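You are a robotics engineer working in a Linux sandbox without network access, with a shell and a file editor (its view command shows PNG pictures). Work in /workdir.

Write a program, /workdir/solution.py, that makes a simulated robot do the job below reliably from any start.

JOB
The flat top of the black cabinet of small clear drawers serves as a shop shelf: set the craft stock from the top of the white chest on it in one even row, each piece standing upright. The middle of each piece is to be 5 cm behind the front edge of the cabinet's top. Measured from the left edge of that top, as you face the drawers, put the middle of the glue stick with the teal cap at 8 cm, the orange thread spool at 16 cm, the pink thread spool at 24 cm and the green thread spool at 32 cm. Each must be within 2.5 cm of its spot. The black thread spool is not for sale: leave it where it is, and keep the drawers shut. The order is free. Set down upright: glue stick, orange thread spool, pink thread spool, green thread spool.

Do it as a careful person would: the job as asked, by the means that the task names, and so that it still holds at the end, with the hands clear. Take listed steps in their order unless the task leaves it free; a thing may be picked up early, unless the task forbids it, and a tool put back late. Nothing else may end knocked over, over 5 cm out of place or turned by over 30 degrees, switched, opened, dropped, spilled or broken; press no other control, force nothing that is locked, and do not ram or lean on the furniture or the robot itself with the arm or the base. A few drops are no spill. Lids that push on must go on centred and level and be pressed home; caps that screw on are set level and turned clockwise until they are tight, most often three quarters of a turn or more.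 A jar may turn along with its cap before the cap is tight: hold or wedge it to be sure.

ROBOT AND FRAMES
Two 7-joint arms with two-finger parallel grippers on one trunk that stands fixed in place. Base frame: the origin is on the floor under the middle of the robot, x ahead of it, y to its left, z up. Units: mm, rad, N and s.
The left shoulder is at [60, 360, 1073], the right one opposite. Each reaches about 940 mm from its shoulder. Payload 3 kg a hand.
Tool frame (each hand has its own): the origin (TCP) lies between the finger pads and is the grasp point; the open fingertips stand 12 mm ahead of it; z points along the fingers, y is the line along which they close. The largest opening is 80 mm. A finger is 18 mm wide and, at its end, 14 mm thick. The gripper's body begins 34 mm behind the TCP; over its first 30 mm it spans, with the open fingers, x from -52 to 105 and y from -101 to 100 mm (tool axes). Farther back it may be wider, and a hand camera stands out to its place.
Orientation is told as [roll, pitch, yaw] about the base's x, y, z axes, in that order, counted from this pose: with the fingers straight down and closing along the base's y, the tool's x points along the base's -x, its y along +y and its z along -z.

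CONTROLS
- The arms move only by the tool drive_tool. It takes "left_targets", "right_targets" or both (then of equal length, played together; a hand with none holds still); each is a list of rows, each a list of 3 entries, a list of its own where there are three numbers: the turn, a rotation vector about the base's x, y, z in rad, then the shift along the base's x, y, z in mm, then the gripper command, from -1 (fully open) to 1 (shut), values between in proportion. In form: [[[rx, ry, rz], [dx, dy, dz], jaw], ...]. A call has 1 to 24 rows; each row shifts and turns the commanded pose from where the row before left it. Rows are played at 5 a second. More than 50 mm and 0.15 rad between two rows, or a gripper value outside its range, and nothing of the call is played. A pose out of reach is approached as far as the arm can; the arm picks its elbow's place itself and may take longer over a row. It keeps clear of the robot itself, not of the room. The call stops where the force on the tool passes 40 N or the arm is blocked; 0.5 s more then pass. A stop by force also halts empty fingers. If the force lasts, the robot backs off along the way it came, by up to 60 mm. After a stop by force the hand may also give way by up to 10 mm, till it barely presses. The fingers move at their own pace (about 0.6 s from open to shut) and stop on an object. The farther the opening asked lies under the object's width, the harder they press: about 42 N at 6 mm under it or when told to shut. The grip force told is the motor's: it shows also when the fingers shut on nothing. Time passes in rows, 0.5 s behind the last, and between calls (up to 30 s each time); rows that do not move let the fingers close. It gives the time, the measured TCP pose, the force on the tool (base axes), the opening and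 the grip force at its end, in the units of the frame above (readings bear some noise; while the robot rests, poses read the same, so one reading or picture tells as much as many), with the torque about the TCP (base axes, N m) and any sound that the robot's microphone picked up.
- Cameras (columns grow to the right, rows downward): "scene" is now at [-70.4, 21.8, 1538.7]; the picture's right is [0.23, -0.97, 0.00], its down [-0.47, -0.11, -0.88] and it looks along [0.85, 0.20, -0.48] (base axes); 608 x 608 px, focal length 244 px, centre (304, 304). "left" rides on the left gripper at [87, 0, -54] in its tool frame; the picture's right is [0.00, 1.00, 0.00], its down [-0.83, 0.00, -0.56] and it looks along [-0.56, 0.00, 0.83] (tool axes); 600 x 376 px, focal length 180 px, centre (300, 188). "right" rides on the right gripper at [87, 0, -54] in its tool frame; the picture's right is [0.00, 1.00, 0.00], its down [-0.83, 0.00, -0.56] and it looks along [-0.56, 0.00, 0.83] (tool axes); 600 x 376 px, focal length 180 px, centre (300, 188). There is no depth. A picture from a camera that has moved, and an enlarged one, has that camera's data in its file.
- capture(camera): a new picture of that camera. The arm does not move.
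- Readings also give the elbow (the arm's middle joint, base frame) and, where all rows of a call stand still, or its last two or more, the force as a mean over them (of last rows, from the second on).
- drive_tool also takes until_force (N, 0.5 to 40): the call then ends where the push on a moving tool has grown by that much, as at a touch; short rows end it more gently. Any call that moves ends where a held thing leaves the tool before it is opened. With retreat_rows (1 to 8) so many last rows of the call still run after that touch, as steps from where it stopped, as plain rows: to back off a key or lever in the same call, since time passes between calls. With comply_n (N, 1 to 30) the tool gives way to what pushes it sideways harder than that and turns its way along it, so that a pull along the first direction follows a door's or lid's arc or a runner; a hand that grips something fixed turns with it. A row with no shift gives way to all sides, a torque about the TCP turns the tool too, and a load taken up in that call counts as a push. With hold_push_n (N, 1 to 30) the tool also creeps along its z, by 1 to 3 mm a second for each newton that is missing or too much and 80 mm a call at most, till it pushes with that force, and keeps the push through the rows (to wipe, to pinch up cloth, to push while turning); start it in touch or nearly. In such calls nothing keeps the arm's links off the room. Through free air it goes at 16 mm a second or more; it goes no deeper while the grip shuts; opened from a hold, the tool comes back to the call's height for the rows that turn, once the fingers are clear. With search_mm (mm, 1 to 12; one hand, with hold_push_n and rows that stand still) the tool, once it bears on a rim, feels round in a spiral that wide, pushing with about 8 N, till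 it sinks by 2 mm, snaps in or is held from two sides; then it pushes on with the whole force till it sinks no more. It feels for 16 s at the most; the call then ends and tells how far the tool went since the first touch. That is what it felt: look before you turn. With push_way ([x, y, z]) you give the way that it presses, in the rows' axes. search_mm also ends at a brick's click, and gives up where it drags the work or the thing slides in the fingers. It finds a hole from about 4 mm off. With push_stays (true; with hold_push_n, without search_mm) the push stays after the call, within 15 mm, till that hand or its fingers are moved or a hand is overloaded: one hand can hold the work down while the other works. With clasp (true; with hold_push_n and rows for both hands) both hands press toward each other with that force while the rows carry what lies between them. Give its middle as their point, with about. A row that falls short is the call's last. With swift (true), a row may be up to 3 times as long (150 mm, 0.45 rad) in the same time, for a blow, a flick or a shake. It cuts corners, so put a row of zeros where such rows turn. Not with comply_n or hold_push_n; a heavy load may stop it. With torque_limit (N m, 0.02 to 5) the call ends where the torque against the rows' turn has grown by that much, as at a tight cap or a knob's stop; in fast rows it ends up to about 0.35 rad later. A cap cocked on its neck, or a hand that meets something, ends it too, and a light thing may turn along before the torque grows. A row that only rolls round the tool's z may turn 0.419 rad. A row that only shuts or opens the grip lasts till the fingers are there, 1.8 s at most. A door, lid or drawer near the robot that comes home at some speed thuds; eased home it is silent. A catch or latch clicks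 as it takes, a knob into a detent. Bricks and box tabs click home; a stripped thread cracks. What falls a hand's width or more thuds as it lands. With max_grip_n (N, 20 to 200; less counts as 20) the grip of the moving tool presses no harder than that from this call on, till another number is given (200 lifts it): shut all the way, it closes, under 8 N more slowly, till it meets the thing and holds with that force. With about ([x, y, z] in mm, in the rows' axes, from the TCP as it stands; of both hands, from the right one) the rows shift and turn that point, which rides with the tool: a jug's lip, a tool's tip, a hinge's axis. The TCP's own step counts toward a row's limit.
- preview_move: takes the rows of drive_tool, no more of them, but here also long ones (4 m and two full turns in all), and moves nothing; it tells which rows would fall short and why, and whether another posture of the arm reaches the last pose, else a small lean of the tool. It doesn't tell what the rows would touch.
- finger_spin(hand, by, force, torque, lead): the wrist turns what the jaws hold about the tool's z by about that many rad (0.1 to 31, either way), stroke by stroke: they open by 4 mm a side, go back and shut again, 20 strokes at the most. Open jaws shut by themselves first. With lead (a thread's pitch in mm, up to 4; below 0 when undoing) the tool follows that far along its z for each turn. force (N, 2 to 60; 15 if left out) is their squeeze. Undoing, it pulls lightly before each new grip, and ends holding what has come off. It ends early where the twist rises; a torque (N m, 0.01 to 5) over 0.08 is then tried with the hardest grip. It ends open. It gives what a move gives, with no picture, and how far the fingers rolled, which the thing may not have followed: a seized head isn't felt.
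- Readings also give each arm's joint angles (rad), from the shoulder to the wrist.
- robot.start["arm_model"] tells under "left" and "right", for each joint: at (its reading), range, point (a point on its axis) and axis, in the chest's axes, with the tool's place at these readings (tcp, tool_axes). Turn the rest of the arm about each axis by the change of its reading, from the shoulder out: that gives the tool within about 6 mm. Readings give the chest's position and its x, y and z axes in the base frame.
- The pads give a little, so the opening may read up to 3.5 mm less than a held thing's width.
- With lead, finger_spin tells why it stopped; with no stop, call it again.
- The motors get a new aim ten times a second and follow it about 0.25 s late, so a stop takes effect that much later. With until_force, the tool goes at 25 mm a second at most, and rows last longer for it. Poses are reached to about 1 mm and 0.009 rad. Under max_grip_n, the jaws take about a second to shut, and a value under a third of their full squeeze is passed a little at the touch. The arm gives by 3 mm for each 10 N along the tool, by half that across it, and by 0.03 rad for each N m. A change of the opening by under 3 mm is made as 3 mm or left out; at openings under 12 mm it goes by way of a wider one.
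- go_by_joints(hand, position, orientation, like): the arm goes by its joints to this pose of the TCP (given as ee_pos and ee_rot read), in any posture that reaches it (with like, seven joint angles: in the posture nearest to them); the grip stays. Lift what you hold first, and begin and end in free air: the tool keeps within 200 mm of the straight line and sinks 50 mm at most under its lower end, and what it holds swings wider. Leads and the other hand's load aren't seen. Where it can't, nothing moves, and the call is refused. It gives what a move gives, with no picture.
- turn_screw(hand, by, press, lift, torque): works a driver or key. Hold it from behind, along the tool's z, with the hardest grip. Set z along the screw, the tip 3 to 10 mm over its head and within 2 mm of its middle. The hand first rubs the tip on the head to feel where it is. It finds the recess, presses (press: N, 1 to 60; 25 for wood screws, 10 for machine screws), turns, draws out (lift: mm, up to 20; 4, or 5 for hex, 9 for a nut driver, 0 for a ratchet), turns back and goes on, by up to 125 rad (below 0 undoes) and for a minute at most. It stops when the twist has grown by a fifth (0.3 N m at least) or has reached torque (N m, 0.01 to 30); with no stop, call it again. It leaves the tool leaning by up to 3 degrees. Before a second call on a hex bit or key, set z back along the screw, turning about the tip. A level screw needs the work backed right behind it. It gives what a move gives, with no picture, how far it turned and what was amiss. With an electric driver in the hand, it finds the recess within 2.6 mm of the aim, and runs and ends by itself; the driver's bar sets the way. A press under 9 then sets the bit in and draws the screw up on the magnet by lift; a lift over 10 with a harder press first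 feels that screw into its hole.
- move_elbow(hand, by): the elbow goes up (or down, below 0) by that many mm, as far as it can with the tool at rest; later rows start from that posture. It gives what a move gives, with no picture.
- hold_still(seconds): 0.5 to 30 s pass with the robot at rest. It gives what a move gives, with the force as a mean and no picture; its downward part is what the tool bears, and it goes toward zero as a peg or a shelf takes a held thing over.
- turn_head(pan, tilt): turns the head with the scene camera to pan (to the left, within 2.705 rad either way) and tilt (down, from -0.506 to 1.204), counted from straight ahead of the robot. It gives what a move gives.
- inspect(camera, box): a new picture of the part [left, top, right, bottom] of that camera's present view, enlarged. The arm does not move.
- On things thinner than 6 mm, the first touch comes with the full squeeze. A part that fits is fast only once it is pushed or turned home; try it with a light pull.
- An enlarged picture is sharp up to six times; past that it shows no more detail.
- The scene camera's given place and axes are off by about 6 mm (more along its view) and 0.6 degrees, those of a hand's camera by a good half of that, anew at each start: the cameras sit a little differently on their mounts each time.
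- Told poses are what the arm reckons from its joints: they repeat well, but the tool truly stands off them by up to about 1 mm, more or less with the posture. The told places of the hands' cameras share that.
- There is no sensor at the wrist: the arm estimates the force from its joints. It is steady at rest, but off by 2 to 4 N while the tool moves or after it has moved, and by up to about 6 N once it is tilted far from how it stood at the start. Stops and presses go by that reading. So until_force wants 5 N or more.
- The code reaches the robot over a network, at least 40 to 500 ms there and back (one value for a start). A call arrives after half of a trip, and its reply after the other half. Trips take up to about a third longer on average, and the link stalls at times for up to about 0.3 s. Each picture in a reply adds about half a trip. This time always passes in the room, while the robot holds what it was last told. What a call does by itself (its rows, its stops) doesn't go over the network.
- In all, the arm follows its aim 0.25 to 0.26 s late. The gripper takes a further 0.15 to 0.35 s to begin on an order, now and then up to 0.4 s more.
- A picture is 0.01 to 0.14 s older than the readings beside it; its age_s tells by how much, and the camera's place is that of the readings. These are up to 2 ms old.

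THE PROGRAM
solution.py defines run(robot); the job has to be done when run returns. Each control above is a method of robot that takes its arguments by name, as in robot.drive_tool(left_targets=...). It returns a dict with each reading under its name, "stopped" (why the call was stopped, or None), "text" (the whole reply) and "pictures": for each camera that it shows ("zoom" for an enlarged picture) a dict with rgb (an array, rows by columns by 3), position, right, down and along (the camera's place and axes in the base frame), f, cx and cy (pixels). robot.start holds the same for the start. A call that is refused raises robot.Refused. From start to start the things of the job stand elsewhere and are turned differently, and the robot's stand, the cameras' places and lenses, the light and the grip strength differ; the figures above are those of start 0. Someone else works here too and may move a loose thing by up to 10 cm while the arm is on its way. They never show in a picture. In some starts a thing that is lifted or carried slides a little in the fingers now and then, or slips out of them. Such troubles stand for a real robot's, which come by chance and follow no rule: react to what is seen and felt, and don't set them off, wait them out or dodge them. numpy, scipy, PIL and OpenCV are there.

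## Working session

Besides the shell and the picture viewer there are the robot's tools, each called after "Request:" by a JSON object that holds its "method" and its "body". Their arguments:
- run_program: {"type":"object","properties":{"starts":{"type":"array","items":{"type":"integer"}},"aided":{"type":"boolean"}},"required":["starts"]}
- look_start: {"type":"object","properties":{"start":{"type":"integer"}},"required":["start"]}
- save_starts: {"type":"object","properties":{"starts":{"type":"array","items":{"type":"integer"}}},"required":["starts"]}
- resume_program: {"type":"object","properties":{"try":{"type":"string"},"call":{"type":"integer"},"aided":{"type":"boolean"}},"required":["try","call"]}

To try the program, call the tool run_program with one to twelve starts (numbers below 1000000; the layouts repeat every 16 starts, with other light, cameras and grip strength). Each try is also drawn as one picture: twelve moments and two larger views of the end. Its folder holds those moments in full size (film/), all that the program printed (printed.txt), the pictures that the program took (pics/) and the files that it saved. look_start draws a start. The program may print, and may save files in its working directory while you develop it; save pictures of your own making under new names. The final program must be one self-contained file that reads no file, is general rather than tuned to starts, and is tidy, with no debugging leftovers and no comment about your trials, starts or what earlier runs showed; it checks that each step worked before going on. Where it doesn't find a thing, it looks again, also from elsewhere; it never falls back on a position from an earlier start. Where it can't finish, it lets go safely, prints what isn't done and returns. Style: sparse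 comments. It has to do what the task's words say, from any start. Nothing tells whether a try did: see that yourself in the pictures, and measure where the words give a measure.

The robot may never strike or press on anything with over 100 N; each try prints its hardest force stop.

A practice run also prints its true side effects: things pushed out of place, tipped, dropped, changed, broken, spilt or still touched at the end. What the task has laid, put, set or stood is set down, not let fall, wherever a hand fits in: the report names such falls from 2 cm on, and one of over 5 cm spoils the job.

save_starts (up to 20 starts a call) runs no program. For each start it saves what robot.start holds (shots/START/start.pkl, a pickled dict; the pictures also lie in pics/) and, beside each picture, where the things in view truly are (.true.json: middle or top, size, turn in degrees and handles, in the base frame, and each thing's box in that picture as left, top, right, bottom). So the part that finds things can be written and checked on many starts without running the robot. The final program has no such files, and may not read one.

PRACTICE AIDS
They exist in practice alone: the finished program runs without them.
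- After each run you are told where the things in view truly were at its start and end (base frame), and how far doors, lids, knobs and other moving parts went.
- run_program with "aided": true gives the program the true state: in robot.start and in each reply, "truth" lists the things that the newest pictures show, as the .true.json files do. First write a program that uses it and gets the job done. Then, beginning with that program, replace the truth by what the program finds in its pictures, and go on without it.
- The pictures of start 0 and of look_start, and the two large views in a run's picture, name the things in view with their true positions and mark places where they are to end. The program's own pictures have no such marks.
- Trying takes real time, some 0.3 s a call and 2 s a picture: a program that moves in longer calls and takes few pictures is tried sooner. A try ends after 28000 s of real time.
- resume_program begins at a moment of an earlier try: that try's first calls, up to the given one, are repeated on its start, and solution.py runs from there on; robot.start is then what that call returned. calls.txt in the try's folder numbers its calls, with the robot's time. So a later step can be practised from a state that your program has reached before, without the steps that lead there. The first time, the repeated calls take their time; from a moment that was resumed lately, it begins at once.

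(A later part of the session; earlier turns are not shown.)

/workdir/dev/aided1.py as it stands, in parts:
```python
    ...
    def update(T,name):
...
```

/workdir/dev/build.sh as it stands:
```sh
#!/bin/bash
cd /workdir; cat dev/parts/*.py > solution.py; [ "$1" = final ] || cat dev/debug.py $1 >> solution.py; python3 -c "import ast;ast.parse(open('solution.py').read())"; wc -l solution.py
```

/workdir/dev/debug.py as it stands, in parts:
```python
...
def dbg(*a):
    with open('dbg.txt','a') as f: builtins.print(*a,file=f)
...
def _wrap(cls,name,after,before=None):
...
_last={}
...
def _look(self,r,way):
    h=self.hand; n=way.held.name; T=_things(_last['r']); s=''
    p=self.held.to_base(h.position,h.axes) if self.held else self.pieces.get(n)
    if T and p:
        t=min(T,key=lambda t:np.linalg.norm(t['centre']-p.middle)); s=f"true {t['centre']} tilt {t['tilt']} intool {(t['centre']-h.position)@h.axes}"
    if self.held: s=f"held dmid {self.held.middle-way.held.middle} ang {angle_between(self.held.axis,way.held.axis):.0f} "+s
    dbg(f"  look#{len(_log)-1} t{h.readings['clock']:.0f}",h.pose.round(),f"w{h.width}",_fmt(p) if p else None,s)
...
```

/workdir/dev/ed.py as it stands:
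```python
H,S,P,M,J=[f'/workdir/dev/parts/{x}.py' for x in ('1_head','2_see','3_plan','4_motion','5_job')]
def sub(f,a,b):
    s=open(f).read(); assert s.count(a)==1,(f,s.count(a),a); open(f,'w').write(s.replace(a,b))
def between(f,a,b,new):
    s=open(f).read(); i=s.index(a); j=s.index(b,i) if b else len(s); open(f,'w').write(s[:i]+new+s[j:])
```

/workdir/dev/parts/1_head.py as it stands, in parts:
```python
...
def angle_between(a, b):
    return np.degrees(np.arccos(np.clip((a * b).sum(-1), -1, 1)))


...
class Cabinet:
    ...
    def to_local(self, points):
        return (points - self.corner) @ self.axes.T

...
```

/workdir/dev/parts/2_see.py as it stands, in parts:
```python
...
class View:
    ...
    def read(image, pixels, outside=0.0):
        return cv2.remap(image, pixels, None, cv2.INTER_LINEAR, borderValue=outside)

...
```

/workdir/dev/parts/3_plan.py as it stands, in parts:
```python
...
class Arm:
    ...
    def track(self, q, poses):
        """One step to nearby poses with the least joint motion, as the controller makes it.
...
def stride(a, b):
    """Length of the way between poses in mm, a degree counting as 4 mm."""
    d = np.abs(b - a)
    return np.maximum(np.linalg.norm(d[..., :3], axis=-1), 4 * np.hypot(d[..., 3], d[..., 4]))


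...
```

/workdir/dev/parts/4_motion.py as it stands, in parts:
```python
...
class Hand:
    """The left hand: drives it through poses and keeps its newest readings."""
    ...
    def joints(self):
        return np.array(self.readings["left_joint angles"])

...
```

```bash
cd /workdir && python3 - <<'EOF'
import sys; sys.path.insert(0,'/workdir/dev')
from ed import *
D='/workdir/dev/debug.py'
sub(D,'''    if self.held: s=f"held dmid {self.held.middle-way.held.middle} ang {angle_between(self.held.axis,way.held.axis):.0f} "+s''','''    if self.held: s=f"held ang {angle_between(self.held.axis,way.held.axis):.0f} "+s''')
s=open(D).read()+'''
_go=Hand.go
def go(self,*w,step=None):
    arm=_last.get('arm'); q=self.joints[None]; here=self.pose
    if arm:
        for there in w:
            n=int(stride(here,there)/25)+1
            for k in range(1,n+1): q,_,e=arm.track(q,(here+(there-here)*k/n)[None])
            here=there
    _go(self,*w,step=step)
    if arm and np.abs(q[0]-self.joints).max()>0.25: dbg('  joints differ',q[0],self.joints,self.pose)
Hand.go=go
_wrap(Arm,'__init__',lambda self,r,*a: _last.update(arm=self))
_wrap(Planner,'route',lambda self,r,start,*a: dbg('  route',*[self.cabinet.to_local(p[:3]).round() for p in r]))
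'''
open(D,'w').write(s)
EOF
cat > dev/brief.sh <<'EOF'
#!/bin/bash
# brief.sh NNN : events of a batch
for d in /workdir/runs/$1_start*; do echo "== $(basename $d) $(grep cabinet $d/dbg.txt | grep -v '!!' | tail -1 | cut -c1-32)"; awk '/^move/{m=$2} /STOP|weak/{print m, substr($0,1,20), substr($0,index($0,"["),60)} /joints differ|DROP/{print m, substr($0,1,130)} /^!!/{print substr($0,1,80)}' $d/dbg.txt; done
EOF
dev/build.sh
```

```text
1328 solution.py
```

Request:
{"method": "run_program", "body": {"starts": [16,18,1,6,26,28], "aided": true}}

```text
start 16: the program ran to its end; ended at 175 s after 114 calls; force stops 0; side effects: none; picture: runs/019_start16/film.png
truly, at the start (base frame, mm): glue stick middle [621.0, 410.0, 861.0], turned -90.0 degrees; button cabinet top top [908.0, 250.0, 1120.0], turned -90.0 degrees; thread spool middle [591.0, 336.0, 841.0], turned -106.0 degrees; thread spool middle [573.0, 175.0, 841.0], turned 176.0 degrees; thread spool middle [734.0, 119.0, 841.0], turned -27.0 degrees; knitting pattern book middle [875.0, 250.0, 1543.0], turned -90.0 degrees; pattern book front half middle [875.0, 250.0, 1549.0], turned to -0.0 degrees (shut 0.0, open 180.0)
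truly, at the end (base frame, mm): glue stick middle [879.0, 370.0, 1161.0], turned -135.0 degrees; button cabinet top top [908.0, 250.0, 1120.0], turned -90.0 degrees; thread spool middle [879.0, 290.0, 1141.0], turned -161.0 degrees; thread spool middle [880.0, 211.0, 1141.0], turned 141.0 degrees; thread spool middle [880.0, 129.0, 1141.0], turned -42.0 degrees; glue stick cap middle [879.0, 370.0, 1200.0], turned -135.0 degrees; top second button cabinet drawer middle [903.0, 299.0, 1068.0], slid to 0.0 (shut 0.0, open 125.0); top third button cabinet drawer middle [903.0, 202.0, 1068.0], slid to 0.0 (shut 0.0, open 125.0); top left button cabinet drawer middle [903.0, 396.0, 1068.0], slid to 0.0 (shut 0.0, open 125.0); second second button cabinet drawer middle [903.0, 299.0, 995.0], slid to 0.0 (shut 0.0, open 125.0); second third button cabinet drawer middle [903.0, 202.0, 995.0], slid to 0.0 (shut 0.0, open 125.0); top right button cabinet drawer middle [903.0, 105.0, 1068.0], slid to 0.0 (shut 0.0, open 125.0); second left button cabinet drawer middle [903.0, 396.0, 995.0], slid to 0.0 (shut 0.0, open 125.0); second right button cabinet drawer middle [903.0, 105.0, 995.0], slid to 0.0 (shut 0.0, open 125.0); third second button cabinet drawer middle [903.0, 299.0, 922.0], slid to 0.0 (shut 0.0, open 125.0); third third button cabinet drawer middle [903.0, 202.0, 922.0], slid to 0.0 (shut 0.0, open 125.0)
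truly, parts that move: pattern book front half turns from 0 (shut) to 180 (open) degrees: -0 at the start, -0 to -0 on the way, -0 at the end; top second button cabinet drawer slides from 0 (shut) to 125 (open) mm: 0 at the start, 0 to 0 on the way, 0 at the end; top third button cabinet drawer slides from 0 (shut) to 125 (open) mm: 0 at the start, 0 to 0 on the way, 0 at the end; top left button cabinet drawer slides from 0 (shut) to 125 (open) mm: 0 at the start, 0 to 0 on the way, 0 at the end; top right button cabinet drawer slides from 0 (shut) to 125 (open) mm: 0 at the start, 0 to 0 on the way, 0 at the end; second second button cabinet drawer slides from 0 (shut) to 125 (open) mm: 0 at the start, 0 to 0 on the way, 0 at the end; second third button cabinet drawer slides from 0 (shut) to 125 (open) mm: 0 at the start, 0 to 0 on the way, 0 at the end; second left button cabinet drawer slides from 0 (shut) to 125 (open) mm: 0 at the start, 0 to 0 on the way, 0 at the end

start 18: the program ran to its end; ended at 190 s after 116 calls; force stops 0; side effects: none; picture: runs/019_start18/film.png
truly, at the start (base frame, mm): glue stick middle [601.0, 360.0, 861.0], turned -90.0 degrees; button cabinet top top [908.0, 200.0, 1120.0], turned -90.0 degrees; thread spool middle [574.0, 270.0, 841.0], turned -103.0 degrees; thread spool middle [681.0, 82.0, 841.0], turned 77.0 degrees; thread spool middle [644.0, 33.0, 841.0], turned 0.0 degrees; part-used ball of yarn middle [820.0, -10.0, 1561.0], turned 50.0 degrees; right window sash middle [142.0, 652.0, 1540.0], turned to 0.0 degrees (shut 0.0, open 80.0); part-used ball of yarn middle [880.0, -80.0, 1565.0], turned -20.0 degrees
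truly, at the end (base frame, mm): glue stick middle [879.0, 320.0, 1161.0], turned -120.0 degrees; button cabinet top top [908.0, 200.0, 1120.0], turned -90.0 degrees; thread spool middle [877.0, 241.0, 1141.0], turned -126.0 degrees; thread spool middle [878.0, 161.0, 1141.0], turned 62.0 degrees; thread spool middle [877.0, 81.0, 1141.0], turned -38.0 degrees; glue stick cap middle [879.0, 320.0, 1200.0], turned -120.0 degrees; top second button cabinet drawer middle [903.0, 249.0, 1068.0], slid to 0.0 (shut 0.0, open 125.0); top third button cabinet drawer middle [903.0, 152.0, 1068.0], slid to 0.0 (shut 0.0, open 125.0); top left button cabinet drawer middle [903.0, 346.0, 1068.0], slid to 0.0 (shut 0.0, open 125.0); second second button cabinet drawer middle [903.0, 249.0, 995.0], slid to 0.0 (shut 0.0, open 125.0); second third button cabinet drawer middle [903.0, 152.0, 995.0], slid to 0.0 (shut 0.0, open 125.0); top right button cabinet drawer middle [903.0, 55.0, 1068.0], slid to 0.0 (shut 0.0, open 125.0); second left button cabinet drawer middle [903.0, 346.0, 995.0], slid to 0.0 (shut 0.0, open 125.0); second right button cabinet drawer middle [903.0, 55.0, 995.0], slid to 0.0 (shut 0.0, open 125.0); third second button cabinet drawer middle [903.0, 249.0, 922.0], slid to 0.0 (shut 0.0, open 125.0); third third button cabinet drawer middle [903.0, 152.0, 922.0], slid to 0.0 (shut 0.0, open 125.0)
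truly, parts that move: right window sash turns from 0 (shut) to 80 (open) degrees: 0 at the start, 0 to 0 on the way, 0 at the end; pattern book front half turns from 0 (shut) to 180 (open) degrees: -0 at the start, -0 to -0 on the way, -0 at the end; top second button cabinet drawer slides from 0 (shut) to 125 (open) mm: 0 at the start, 0 to 0 on the way, 0 at the end; top third button cabinet drawer slides from 0 (shut) to 125 (open) mm: 0 at the start, 0 to 0 on the way, 0 at the end; top left button cabinet drawer slides from 0 (shut) to 125 (open) mm: 0 at the start, 0 to 0 on the way, 0 at the end; second second button cabinet drawer slides from 0 (shut) to 125 (open) mm: 0 at the start, 0 to 0 on the way, 0 at the end; top right button cabinet drawer slides from 0 (shut) to 125 (open) mm: 0 at the start, 0 to 0 on the way, 0 at the end; second third button cabinet drawer slides from 0 (shut) to 125 (open) mm: 0 at the start, 0 to 0 on the way, 0 at the end

start 1: the program ran to its end; ended at 207 s after 124 calls; force stops 0; side effects: glue tipped; picture: runs/019_start1/film.png
truly, at the start (base frame, mm): glue stick middle [614.0, 360.0, 861.0], turned -90.0 degrees; button cabinet top top [908.0, 200.0, 1120.0], turned -90.0 degrees; thread spool middle [724.0, 328.0, 841.0], turned 146.0 degrees; thread spool middle [665.0, 141.0, 841.0], turned 170.0 degrees; thread spool middle [691.0, 30.0, 841.0], turned -172.0 degrees
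truly, at the end (base frame, mm): glue stick middle [651.0, 394.0, 833.0], turned -47.0 degrees; button cabinet top top [908.0, 200.0, 1120.0], turned -90.0 degrees; thread spool middle [878.0, 241.0, 1141.0], turned 93.0 degrees; thread spool middle [878.0, 162.0, 1141.0], turned 140.0 degrees; thread spool middle [877.0, 81.0, 1141.0], turned 106.0 degrees; top second button cabinet drawer middle [903.0, 248.0, 1068.0], slid to 0.0 (shut 0.0, open 125.0); top third button cabinet drawer middle [903.0, 151.0, 1068.0], slid to 0.0 (shut 0.0, open 125.0); top left button cabinet drawer middle [903.0, 345.0, 1068.0], slid to 0.0 (shut 0.0, open 125.0); second second button cabinet drawer middle [903.0, 248.0, 995.0], slid to 0.0 (shut 0.0, open 125.0); second third button cabinet drawer middle [903.0, 151.0, 995.0], slid to 0.0 (shut 0.0, open 125.0); top right button cabinet drawer middle [903.0, 54.0, 1068.0], slid to 0.0 (shut 0.0, open 125.0); second left button cabinet drawer middle [903.0, 345.0, 995.0], slid to 0.0 (shut 0.0, open 125.0); second right button cabinet drawer middle [903.0, 54.0, 995.0], slid to 0.0 (shut 0.0, open 125.0); third second button cabinet drawer middle [903.0, 248.0, 922.0], slid to 0.0 (shut 0.0, open 125.0); third third button cabinet drawer middle [903.0, 151.0, 922.0], slid to 0.0 (shut 0.0, open 125.0); third left button cabinet drawer middle [903.0, 345.0, 922.0], slid to 0.0 (shut 0.0, open 125.0)
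truly, parts that move: pattern book front half turns from 0 (shut) to 180 (open) degrees: -0 at the start, -0 to -0 on the way, -0 at the end; top third button cabinet drawer slides from 0 (shut) to 125 (open) mm: 0 at the start, 0 to 0 on the way, 0 at the end; top second button cabinet drawer slides from 0 (shut) to 125 (open) mm: 0 at the start, 0 to 0 on the way, 0 at the end; top left button cabinet drawer slides from 0 (shut) to 125 (open) mm: 0 at the start, 0 to 0 on the way, 0 at the end; second second button cabinet drawer slides from 0 (shut) to 125 (open) mm: 0 at the start, 0 to 0 on the way, 0 at the end; top right button cabinet drawer slides from 0 (shut) to 125 (open) mm: 0 at the start, 0 to 0 on the way, 0 at the end; second third button cabinet drawer slides from 0 (shut) to 125 (open) mm: 0 at the start, 0 to 0 on the way, 0 at the end; second left button cabinet drawer slides from 0 (shut) to 125 (open) mm: 0 at the start, 0 to 0 on the way, 0 at the end
the hand stopped on its way: stopped in row 4 (left hand): the held thing left the tool; t
Not done: the glue stick is not standing in its place.

start 6: the program ran to its end; ended at 194 s after 116 calls; force stops 0; side effects: none; picture: runs/019_start6/film.png
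truly, at the start (base frame, mm): glue stick middle [672.0, 360.0, 861.0], turned -90.0 degrees; button cabinet top top [958.0, 200.0, 1120.0], turned -90.0 degrees; thread spool middle [775.0, 246.0, 841.0], turned -152.0 degrees; thread spool middle [711.0, 164.0, 841.0], turned 103.0 degrees; thread spool middle [781.0, 84.0, 841.0], turned 128.0 degrees
truly, at the end (base frame, mm): glue stick middle [929.0, 319.0, 1161.0], turned -150.0 degrees; button cabinet top top [958.0, 200.0, 1120.0], turned -90.0 degrees; thread spool middle [928.0, 239.0, 1141.0], turned -168.0 degrees; thread spool middle [929.0, 159.0, 1141.0], turned 103.0 degrees; thread spool middle [928.0, 79.0, 1141.0], turned 67.0 degrees; glue stick cap middle [929.0, 319.0, 1200.0], turned -150.0 degrees; top second button cabinet drawer middle [953.0, 248.0, 1068.0], slid to 0.0 (shut 0.0, open 125.0); top third button cabinet drawer middle [953.0, 151.0, 1068.0], slid to 0.0 (shut 0.0, open 125.0); top left button cabinet drawer middle [953.0, 345.0, 1068.0], slid to 0.0 (shut 0.0, open 125.0); second second button cabinet drawer middle [953.0, 248.0, 995.0], slid to 0.0 (shut 0.0, open 125.0); second third button cabinet drawer middle [953.0, 151.0, 995.0], slid to 0.0 (shut 0.0, open 125.0); top right button cabinet drawer middle [953.0, 54.0, 1068.0], slid to 0.0 (shut 0.0, open 125.0); second left button cabinet drawer middle [953.0, 345.0, 995.0], slid to 0.0 (shut 0.0, open 125.0); second right button cabinet drawer middle [953.0, 54.0, 995.0], slid to 0.0 (shut 0.0, open 125.0); third second button cabinet drawer middle [953.0, 248.0, 922.0], slid to 0.0 (shut 0.0, open 125.0); third third button cabinet drawer middle [953.0, 151.0, 922.0], slid to 0.0 (shut 0.0, open 125.0)
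truly, parts that move: pattern book front half turns from 0 (shut) to 180 (open) degrees: -0 at the start, -0 to -0 on the way, -0 at the end; top second button cabinet drawer slides from 0 (shut) to 125 (open) mm: 0 at the start, 0 to 0 on the way, 0 at the end; top third button cabinet drawer slides from 0 (shut) to 125 (open) mm: 0 at the start, 0 to 0 on the way, 0 at the end; top left button cabinet drawer slides from 0 (shut) to 125 (open) mm: 0 at the start, 0 to 0 on the way, 0 at the end; second second button cabinet drawer slides from 0 (shut) to 125 (open) mm: 0 at the start, 0 to 0 on the way, 0 at the end; top right button cabinet drawer slides from 0 (shut) to 125 (open) mm: 0 at the start, 0 to 0 on the way, 0 at the end; second third button cabinet drawer slides from 0 (shut) to 125 (open) mm: 0 at the start, 0 to 0 on the way, 0 at the end; second left button cabinet drawer slides from 0 (shut) to 125 (open) mm: 0 at the start, 0 to 0 on the way, 0 at the end

start 26: the program ran to its end; ended at 199 s after 113 calls; force stops 0; side effects: thread spool tipped; picture: runs/019_start26/film.png
truly, at the start (base frame, mm): glue stick middle [648.0, 327.0, 861.0], turned -90.0 degrees; button cabinet top top [908.0, 200.0, 1120.0], turned -90.0 degrees; thread spool middle [719.0, 295.0, 841.0], turned -105.0 degrees; thread spool middle [680.0, 111.0, 841.0], turned -126.0 degrees; thread spool middle [600.0, 58.0, 841.0], turned 85.0 degrees
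truly, at the end (base frame, mm): glue stick middle [878.0, 320.0, 1161.0], turned -121.0 degrees; button cabinet top top [908.0, 200.0, 1120.0], turned -90.0 degrees; thread spool middle [878.0, 160.0, 1141.0], turned -151.0 degrees; thread spool middle [879.0, 80.0, 1141.0], turned 77.0 degrees; glue stick cap middle [878.0, 320.0, 1200.0], turned -121.0 degrees; top second button cabinet drawer middle [903.0, 249.0, 1068.0], slid to 0.0 (shut 0.0, open 125.0); top third button cabinet drawer middle [903.0, 152.0, 1068.0], slid to 0.0 (shut 0.0, open 125.0); top left button cabinet drawer middle [903.0, 346.0, 1068.0], slid to 0.0 (shut 0.0, open 125.0); second second button cabinet drawer middle [903.0, 249.0, 995.0], slid to 0.0 (shut 0.0, open 125.0); second third button cabinet drawer middle [903.0, 152.0, 995.0], slid to 0.0 (shut 0.0, open 125.0); top right button cabinet drawer middle [903.0, 55.0, 1068.0], slid to 0.0 (shut 0.0, open 125.0); second left button cabinet drawer middle [903.0, 346.0, 995.0], slid to 0.0 (shut 0.0, open 125.0); second right button cabinet drawer middle [903.0, 55.0, 995.0], slid to 0.0 (shut 0.0, open 125.0); third second button cabinet drawer middle [903.0, 249.0, 922.0], slid to -0.0 (shut 0.0, open 125.0); third third button cabinet drawer middle [903.0, 152.0, 922.0], slid to 0.0 (shut 0.0, open 125.0); third left button cabinet drawer middle [903.0, 346.0, 922.0], slid to 0.0 (shut 0.0, open 125.0)
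truly, parts that move: pattern book front half turns from 0 (shut) to 180 (open) degrees: -0 at the start, -0 to -0 on the way, -0 at the end; top third button cabinet drawer slides from 0 (shut) to 125 (open) mm: 0 at the start, 0 to 0 on the way, 0 at the end; top second button cabinet drawer slides from 0 (shut) to 125 (open) mm: 0 at the start, 0 to 0 on the way, 0 at the end; top left button cabinet drawer slides from 0 (shut) to 125 (open) mm: 0 at the start, 0 to 0 on the way, 0 at the end; top right button cabinet drawer slides from 0 (shut) to 125 (open) mm: 0 at the start, 0 to 0 on the way, 0 at the end; second second button cabinet drawer slides from 0 (shut) to 125 (open) mm: 0 at the start, 0 to 0 on the way, 0 at the end; second third button cabinet drawer slides from 0 (shut) to 125 (open) mm: 0 at the start, 0 to 0 on the way, 0 at the end; second left button cabinet drawer slides from 0 (shut) to 125 (open) mm: 0 at the start, 0 to 0 on the way, 0 at the end
the hand stopped on its way: stopped in row 10 (left hand): the held thing left the tool; 
Not done: the orange thread spool was not found.

start 28: the program ran to its end; ended at 280 s after 139 calls; force stops 0; side effects: glue tipped; thread spool tipped; thread spool on the floor; picture: runs/019_start28/film.png
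truly, at the start (base frame, mm): glue stick middle [648.0, 333.0, 861.0], turned -90.0 degrees; button cabinet top top [908.0, 200.0, 1120.0], turned -90.0 degrees; thread spool middle [617.0, 244.0, 841.0], turned 95.0 degrees; thread spool middle [615.0, 125.0, 841.0], turned -3.0 degrees; thread spool middle [585.0, 34.0, 841.0], turned -153.0 degrees; right window sash middle [142.0, 652.0, 1540.0], turned to 0.0 degrees (shut 0.0, open 80.0)
truly, at the end (base frame, mm): glue stick middle [841.0, 440.0, 833.0], turned -54.0 degrees; button cabinet top top [908.0, 200.0, 1120.0], turned -90.0 degrees; thread spool middle [876.0, 241.0, 1141.0], turned 64.0 degrees; thread spool middle [879.0, 161.0, 1141.0], turned -35.0 degrees; thread spool middle [430.0, -77.0, 14.0], turned -66.0 degrees; top second button cabinet drawer middle [903.0, 248.0, 1068.0], slid to 0.0 (shut 0.0, open 125.0); top third button cabinet drawer middle [903.0, 151.0, 1068.0], slid to 0.0 (shut 0.0, open 125.0); top left button cabinet drawer middle [903.0, 345.0, 1068.0], slid to 0.0 (shut 0.0, open 125.0); second second button cabinet drawer middle [903.0, 248.0, 995.0], slid to 0.0 (shut 0.0, open 125.0); second third button cabinet drawer middle [903.0, 151.0, 995.0], slid to 0.0 (shut 0.0, open 125.0); top right button cabinet drawer middle [903.0, 54.0, 1068.0], slid to 0.0 (shut 0.0, open 125.0); second left button cabinet drawer middle [903.0, 345.0, 995.0], slid to 0.0 (shut 0.0, open 125.0); second right button cabinet drawer middle [903.0, 54.0, 995.0], slid to 0.0 (shut 0.0, open 125.0); third second button cabinet drawer middle [903.0, 248.0, 922.0], slid to 0.0 (shut 0.0, open 125.0); third third button cabinet drawer middle [903.0, 151.0, 922.0], slid to 0.0 (shut 0.0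, open 125.0); third left button cabinet drawer middle [903.0, 345.0, 922.0], slid to 0.0 (shut 0.0, open 125.0)
truly, parts that move: right window sash turns from 0 (shut) to 80 (open) degrees: 0 at the start, 0 to 0 on the way, 0 at the end; pattern book front half turns from 0 (shut) to 180 (open) degrees: -0 at the start, -0 to -0 on the way, -0 at the end; top third button cabinet drawer slides from 0 (shut) to 125 (open) mm: 0 at the start, 0 to 0 on the way, 0 at the end; top second button cabinet drawer slides from 0 (shut) to 125 (open) mm: 0 at the start, 0 to 0 on the way, 0 at the end; top right button cabinet drawer slides from 0 (shut) to 125 (open) mm: 0 at the start, 0 to 0 on the way, 0 at the end; top left button cabinet drawer slides from 0 (shut) to 125 (open) mm: 0 at the start, 0 to 0 on the way, 0 at the end; second second button cabinet drawer slides from 0 (shut) to 125 (open) mm: 0 at the start, 0 to 0 on the way, 0 at the end; second third button cabinet drawer slides from 0 (shut) to 125 (open) mm: 0 at the start, 0 to 0 on the way, 0 at the end
the hand stopped on its way: stopped in row 14 (left hand): the held thing left the tool; 
the hand stopped on its way: stopped in row 11 (left hand): the held thing left the tool; 
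Not done: the green thread spool was not found.
Not done: the glue stick is not standing in its place.
```

```bash
cd /workdir && dev/brief.sh 019; for s in 1 26 28; do echo "-- $s"; grep -E "^move|route|STOP|survey" runs/019_start$s/dbg.txt | sed 's/stopped in.*measured one//' | cut -c1-210; done
```

```text
== 019_start1 cabinet [ 827.4  401.  1117.3] -
glue   STOP stopped in ro [623.9 355.5 910.7  60.   42.6] 0.0 [-1.7 -1.1  2.   2.5  0.
!! the hand stopped on its way: stopped in row 4 (left hand): the held thing lef
!! Not done: the glue stick is not standing in its place.
== 019_start16 cabinet [ 829.5  450.1 1117.9] 0
== 019_start18 cabinet [ 828.6  400.9 1119.2] -
none   joints differ [-1.  -0.3  1.1  2.1  0.2  0.7 -3. ] [-1.6  0.3  1.9  2.  -0.7  0.8 -2.5] [ 658.3  220.6 1179.7   29.9    0.1]
none   joints differ [-1.   0.2  1.3  1.9 -1.   0.4 -2.2] [-1.6 -0.1  1.8  2.  -0.3  0.2 -2.6] [ 738.3  201.3 1248.9   55.     0.1]
== 019_start26 cabinet [ 828.   400.4 1119.1] 0
orange   STOP stopped in ro [ 754.   239.3 1115.1   45.     7.5] 0.0 [-2.3 -0.2  2.4  2.
!! the hand stopped on its way: stopped in row 10 (left hand): the held thing le
!! Not done: the orange thread spool was not found.
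== 019_start28 cabinet [ 824.9  399.8 1119.4] 0
green   STOP stopped in ro [ 753.3   79.9 1161.3   45.   -22.7] 0.0 [-0.4  0.4  0.8  1.
!! the hand stopped on its way: stopped in row 14 (left hand): the held thing le
glue   STOP stopped in ro [ 714.8  322.  1002.7   60.2   25.6] 0.0 [-1.8 -0.8  1.9  2.
!! the hand stopped on its way: stopped in row 11 (left hand): the held thing le
!! Not done: the green thread spool was not found.
!! Not done: the glue stick is not standing in its place.
== 019_start6 cabinet [ 879.6  399.2 1118.4] -
-- 1
survey gre [691.   28.4 838.8] [  0.   0. 100.] | pin [664.7 139.6 838.8] [  0.   0. 100.] | ora [723.5 328.  838.8] [  0.   0. 100.] | glu [612.7 360.4 862.8] [  0.   0. 100.] | bla [603.8 -22.4 838.8] [  0.  
move green thread spool room 13 14 [690.   26.7 843.6  40.   60. ] [ 875.3   81.7 1143.6   40.   -22.5] t28
  route [-138. -372. -249.] [-138. -372. -249.] [ -75. -319. -249.] [ -75. -319.   42.]
move pink thread spool room 14 14 [662.7 139.  843.4  45.   15. ] [ 875.1  161.5 1143.4   45.   -15. ] t72
  route [-165. -260. -154.] [-170. -180.   60.] [-170. -180.   60.] [ -75. -239.   42.]
move glue stick room 18 18 [610.8 358.6 872.8  60.   45. ] [ 874.8  320.3 1172.8   60.    15. ] t105
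  route [-215.  -44. -219.] [-215.  -44. -219.] [-75. -81. -64.] [-75. -81.  72.]
  STOP  [623.9 355.5 910.7  60.   42.6] 0.0 [-1.7 -1.1  2.   2.5  0.6 -0.2 -2.2]
survey gre [ 880.3   78.1 1138.8] [  0.   0. 100.] | pin [ 880.4  159.4 1138.8] [  0.   0. 100.] | ora [723.8 327.6 838.8] [  0.   0. 100.] | glu [653.8 397.9 829.5] [73. 69.  0.] | bla [604.1 -20.2 838.8] [  0
move orange thread spool room 14 11 [722.1 326.7 843.6  40.   30. ] [ 875.5  241.7 1143.6   40.   -22.5] t149
  route [-106.  -74. -154.] [-170. -180.   60.] [-170. -180.   60.] [ -75. -159.   42.]
move none t183
survey gre [ 878.8   79.7 1138.8] [  0.   0. 100.] | pin [ 879.6  161.3 1138.8] [  0.   0. 100.] | ora [ 878.3  240.5 1138.8] [  0.   0. 100.] | glu [653.8 397.8 829.5] [72. 69.  0.] | bla [604.1 -22.2 838.8] [
move none t198
-- 26
survey gre [601.7  56.8 840.6] [  0.   0. 100.] | pin [681.8 110.  840.6] [  0.   0. 100.] | ora [720.1 295.6 840.6] [  0.   0. 100.] | glu [648.5 327.9 864.6] [  0.   0. 100.] | bla [640.5 -54.4 840.6] [  0.  
move green thread spool room 14 14 [599.7  57.4 845.3  45.  -15. ] [ 877.2   81.4 1145.3   45.   -22.5] t31
  route [-231. -341. -249.] [-231. -341. -249.] [ -75. -319. -154.] [ -75. -319.   42.]
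move pink thread spool room 14 14 [679.7 109.5 845.3  45.   15. ] [ 876.8  161.2 1145.3   45.   -15. ] t76
  route [-151. -289. -154.] [-170. -180.   60.] [-170. -180.   60.] [ -75. -239.   42.]
move glue stick room 18 18 [646.6 326.1 874.6  60.   45. ] [ 875.8  319.9 1174.6   60.    15. ] t113
  route [-182.  -74. -220.] [-182.  -74. -220.] [-75. -81. -64.] [-75. -81.  72.]
move orange thread spool room 14 6 [718.3 294.5 845.3  45.   30. ] [ 876.5  240.3 1145.3   45.     7.5] t146
  route [-111. -106. -249.] [-111. -106. -249.] [ -75. -160. -249.] [ -75. -160.   42.]
  STOP  [ 754.   239.3 1115.1   45.     7.5] 0.0 [-2.3 -0.2  2.4  2.  -0.3  0.2 -2.5]
survey gre [ 881.3   79.4 1140.6] [  0.   0. 100.] | pin [ 880.1  160.3 1140.6] [  0.   0. 100.] | glu [ 880.2  322.  1164.6] [  0.   0. 100.] | bla [640.7 -53.1 840.6] [  0.   0. 100.] |
move none t197
-- 28
survey gre [585.7  33.7 840.9] [  0.   0. 100.] | pin [615.2 124.5 840.9] [  0.   0. 100.] | ora [616.5 243.9 840.9] [  0.   0. 100.] | glu [646.5 333.2 864.9] [  0.   0. 100.] | bla [639.  -47.2 840.9] [  0.  
move green thread spool room 14 14 [583.6  34.3 845.5  45.  -15. ] [ 876.4   81.2 1145.5   45.   -22.5] t35
  route [-247. -363. -249.] [-247. -363. -249.] [ -75. -319. -154.] [ -75. -319.   42.]
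  STOP  [ 753.3   79.9 1161.3   45.   -22.7] 0.0 [-0.4  0.4  0.8  1.8 -0.6  0.4 -2.7]
survey pin [615.6 124.4 840.9] [  0.   0. 100.] | ora [616.8 243.5 840.9] [  0.   0. 100.] | glu [647.4 332.8 864.9] [  0.   0. 100.] | bla [639.5 -47.3 840.9] [  0.   0. 100.] |
move pink thread spool room 14 14 [613.5 123.8 845.5  45.   15. ] [ 875.4  160.9 1145.5   45.   -15. ] t104
  route [-216. -274. -154.] [-170. -180.   60.] [-170. -180.   60.] [ -75. -239.   42.]
move glue stick room 11 18 [645.5 331.  874.9  60.   45. ] [ 873.3  319.7 1174.9   60.    15. ] t144
  route [-180.  -67. -219.] [-180.  -67. -219.] [-75. -81. -64.] [-75. -81.  72.]
  STOP  [ 714.8  322.  1002.7   60.2   25.6] 0.0 [-1.8 -0.8  1.9  2.3  0.1 -0.3 -2.2]
survey pin [ 879.1  160.8 1140.9] [  0.   0. 100.] | ora [616.1 243.2 840.9] [  0.   0. 100.] | glu [843.2 444.5 831.6] [80. 60.  0.] | bla [638.7 -47.3 840.9] [  0.   0. 100.] |
move orange thread spool room 14 11 [614.1 242.1 845.3  50.   30. ] [ 874.3  240.3 1145.3   50.     0. ] t200
  route [-211. -155. -213.] [-211. -155. -213.] [-125. -160.  -33.] [-125. -160.   42.]
move none t238
survey pin [ 878.8  161.1 1140.9] [  0.   0. 100.] | ora [ 875.5  240.6 1140.9] [  0.   0. 100.] | glu [843.6 445.2 831.6] [80. 60. -0.] | bla [638.8 -47.3 840.9] [  0.   0. 100.] |
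move none t275
```

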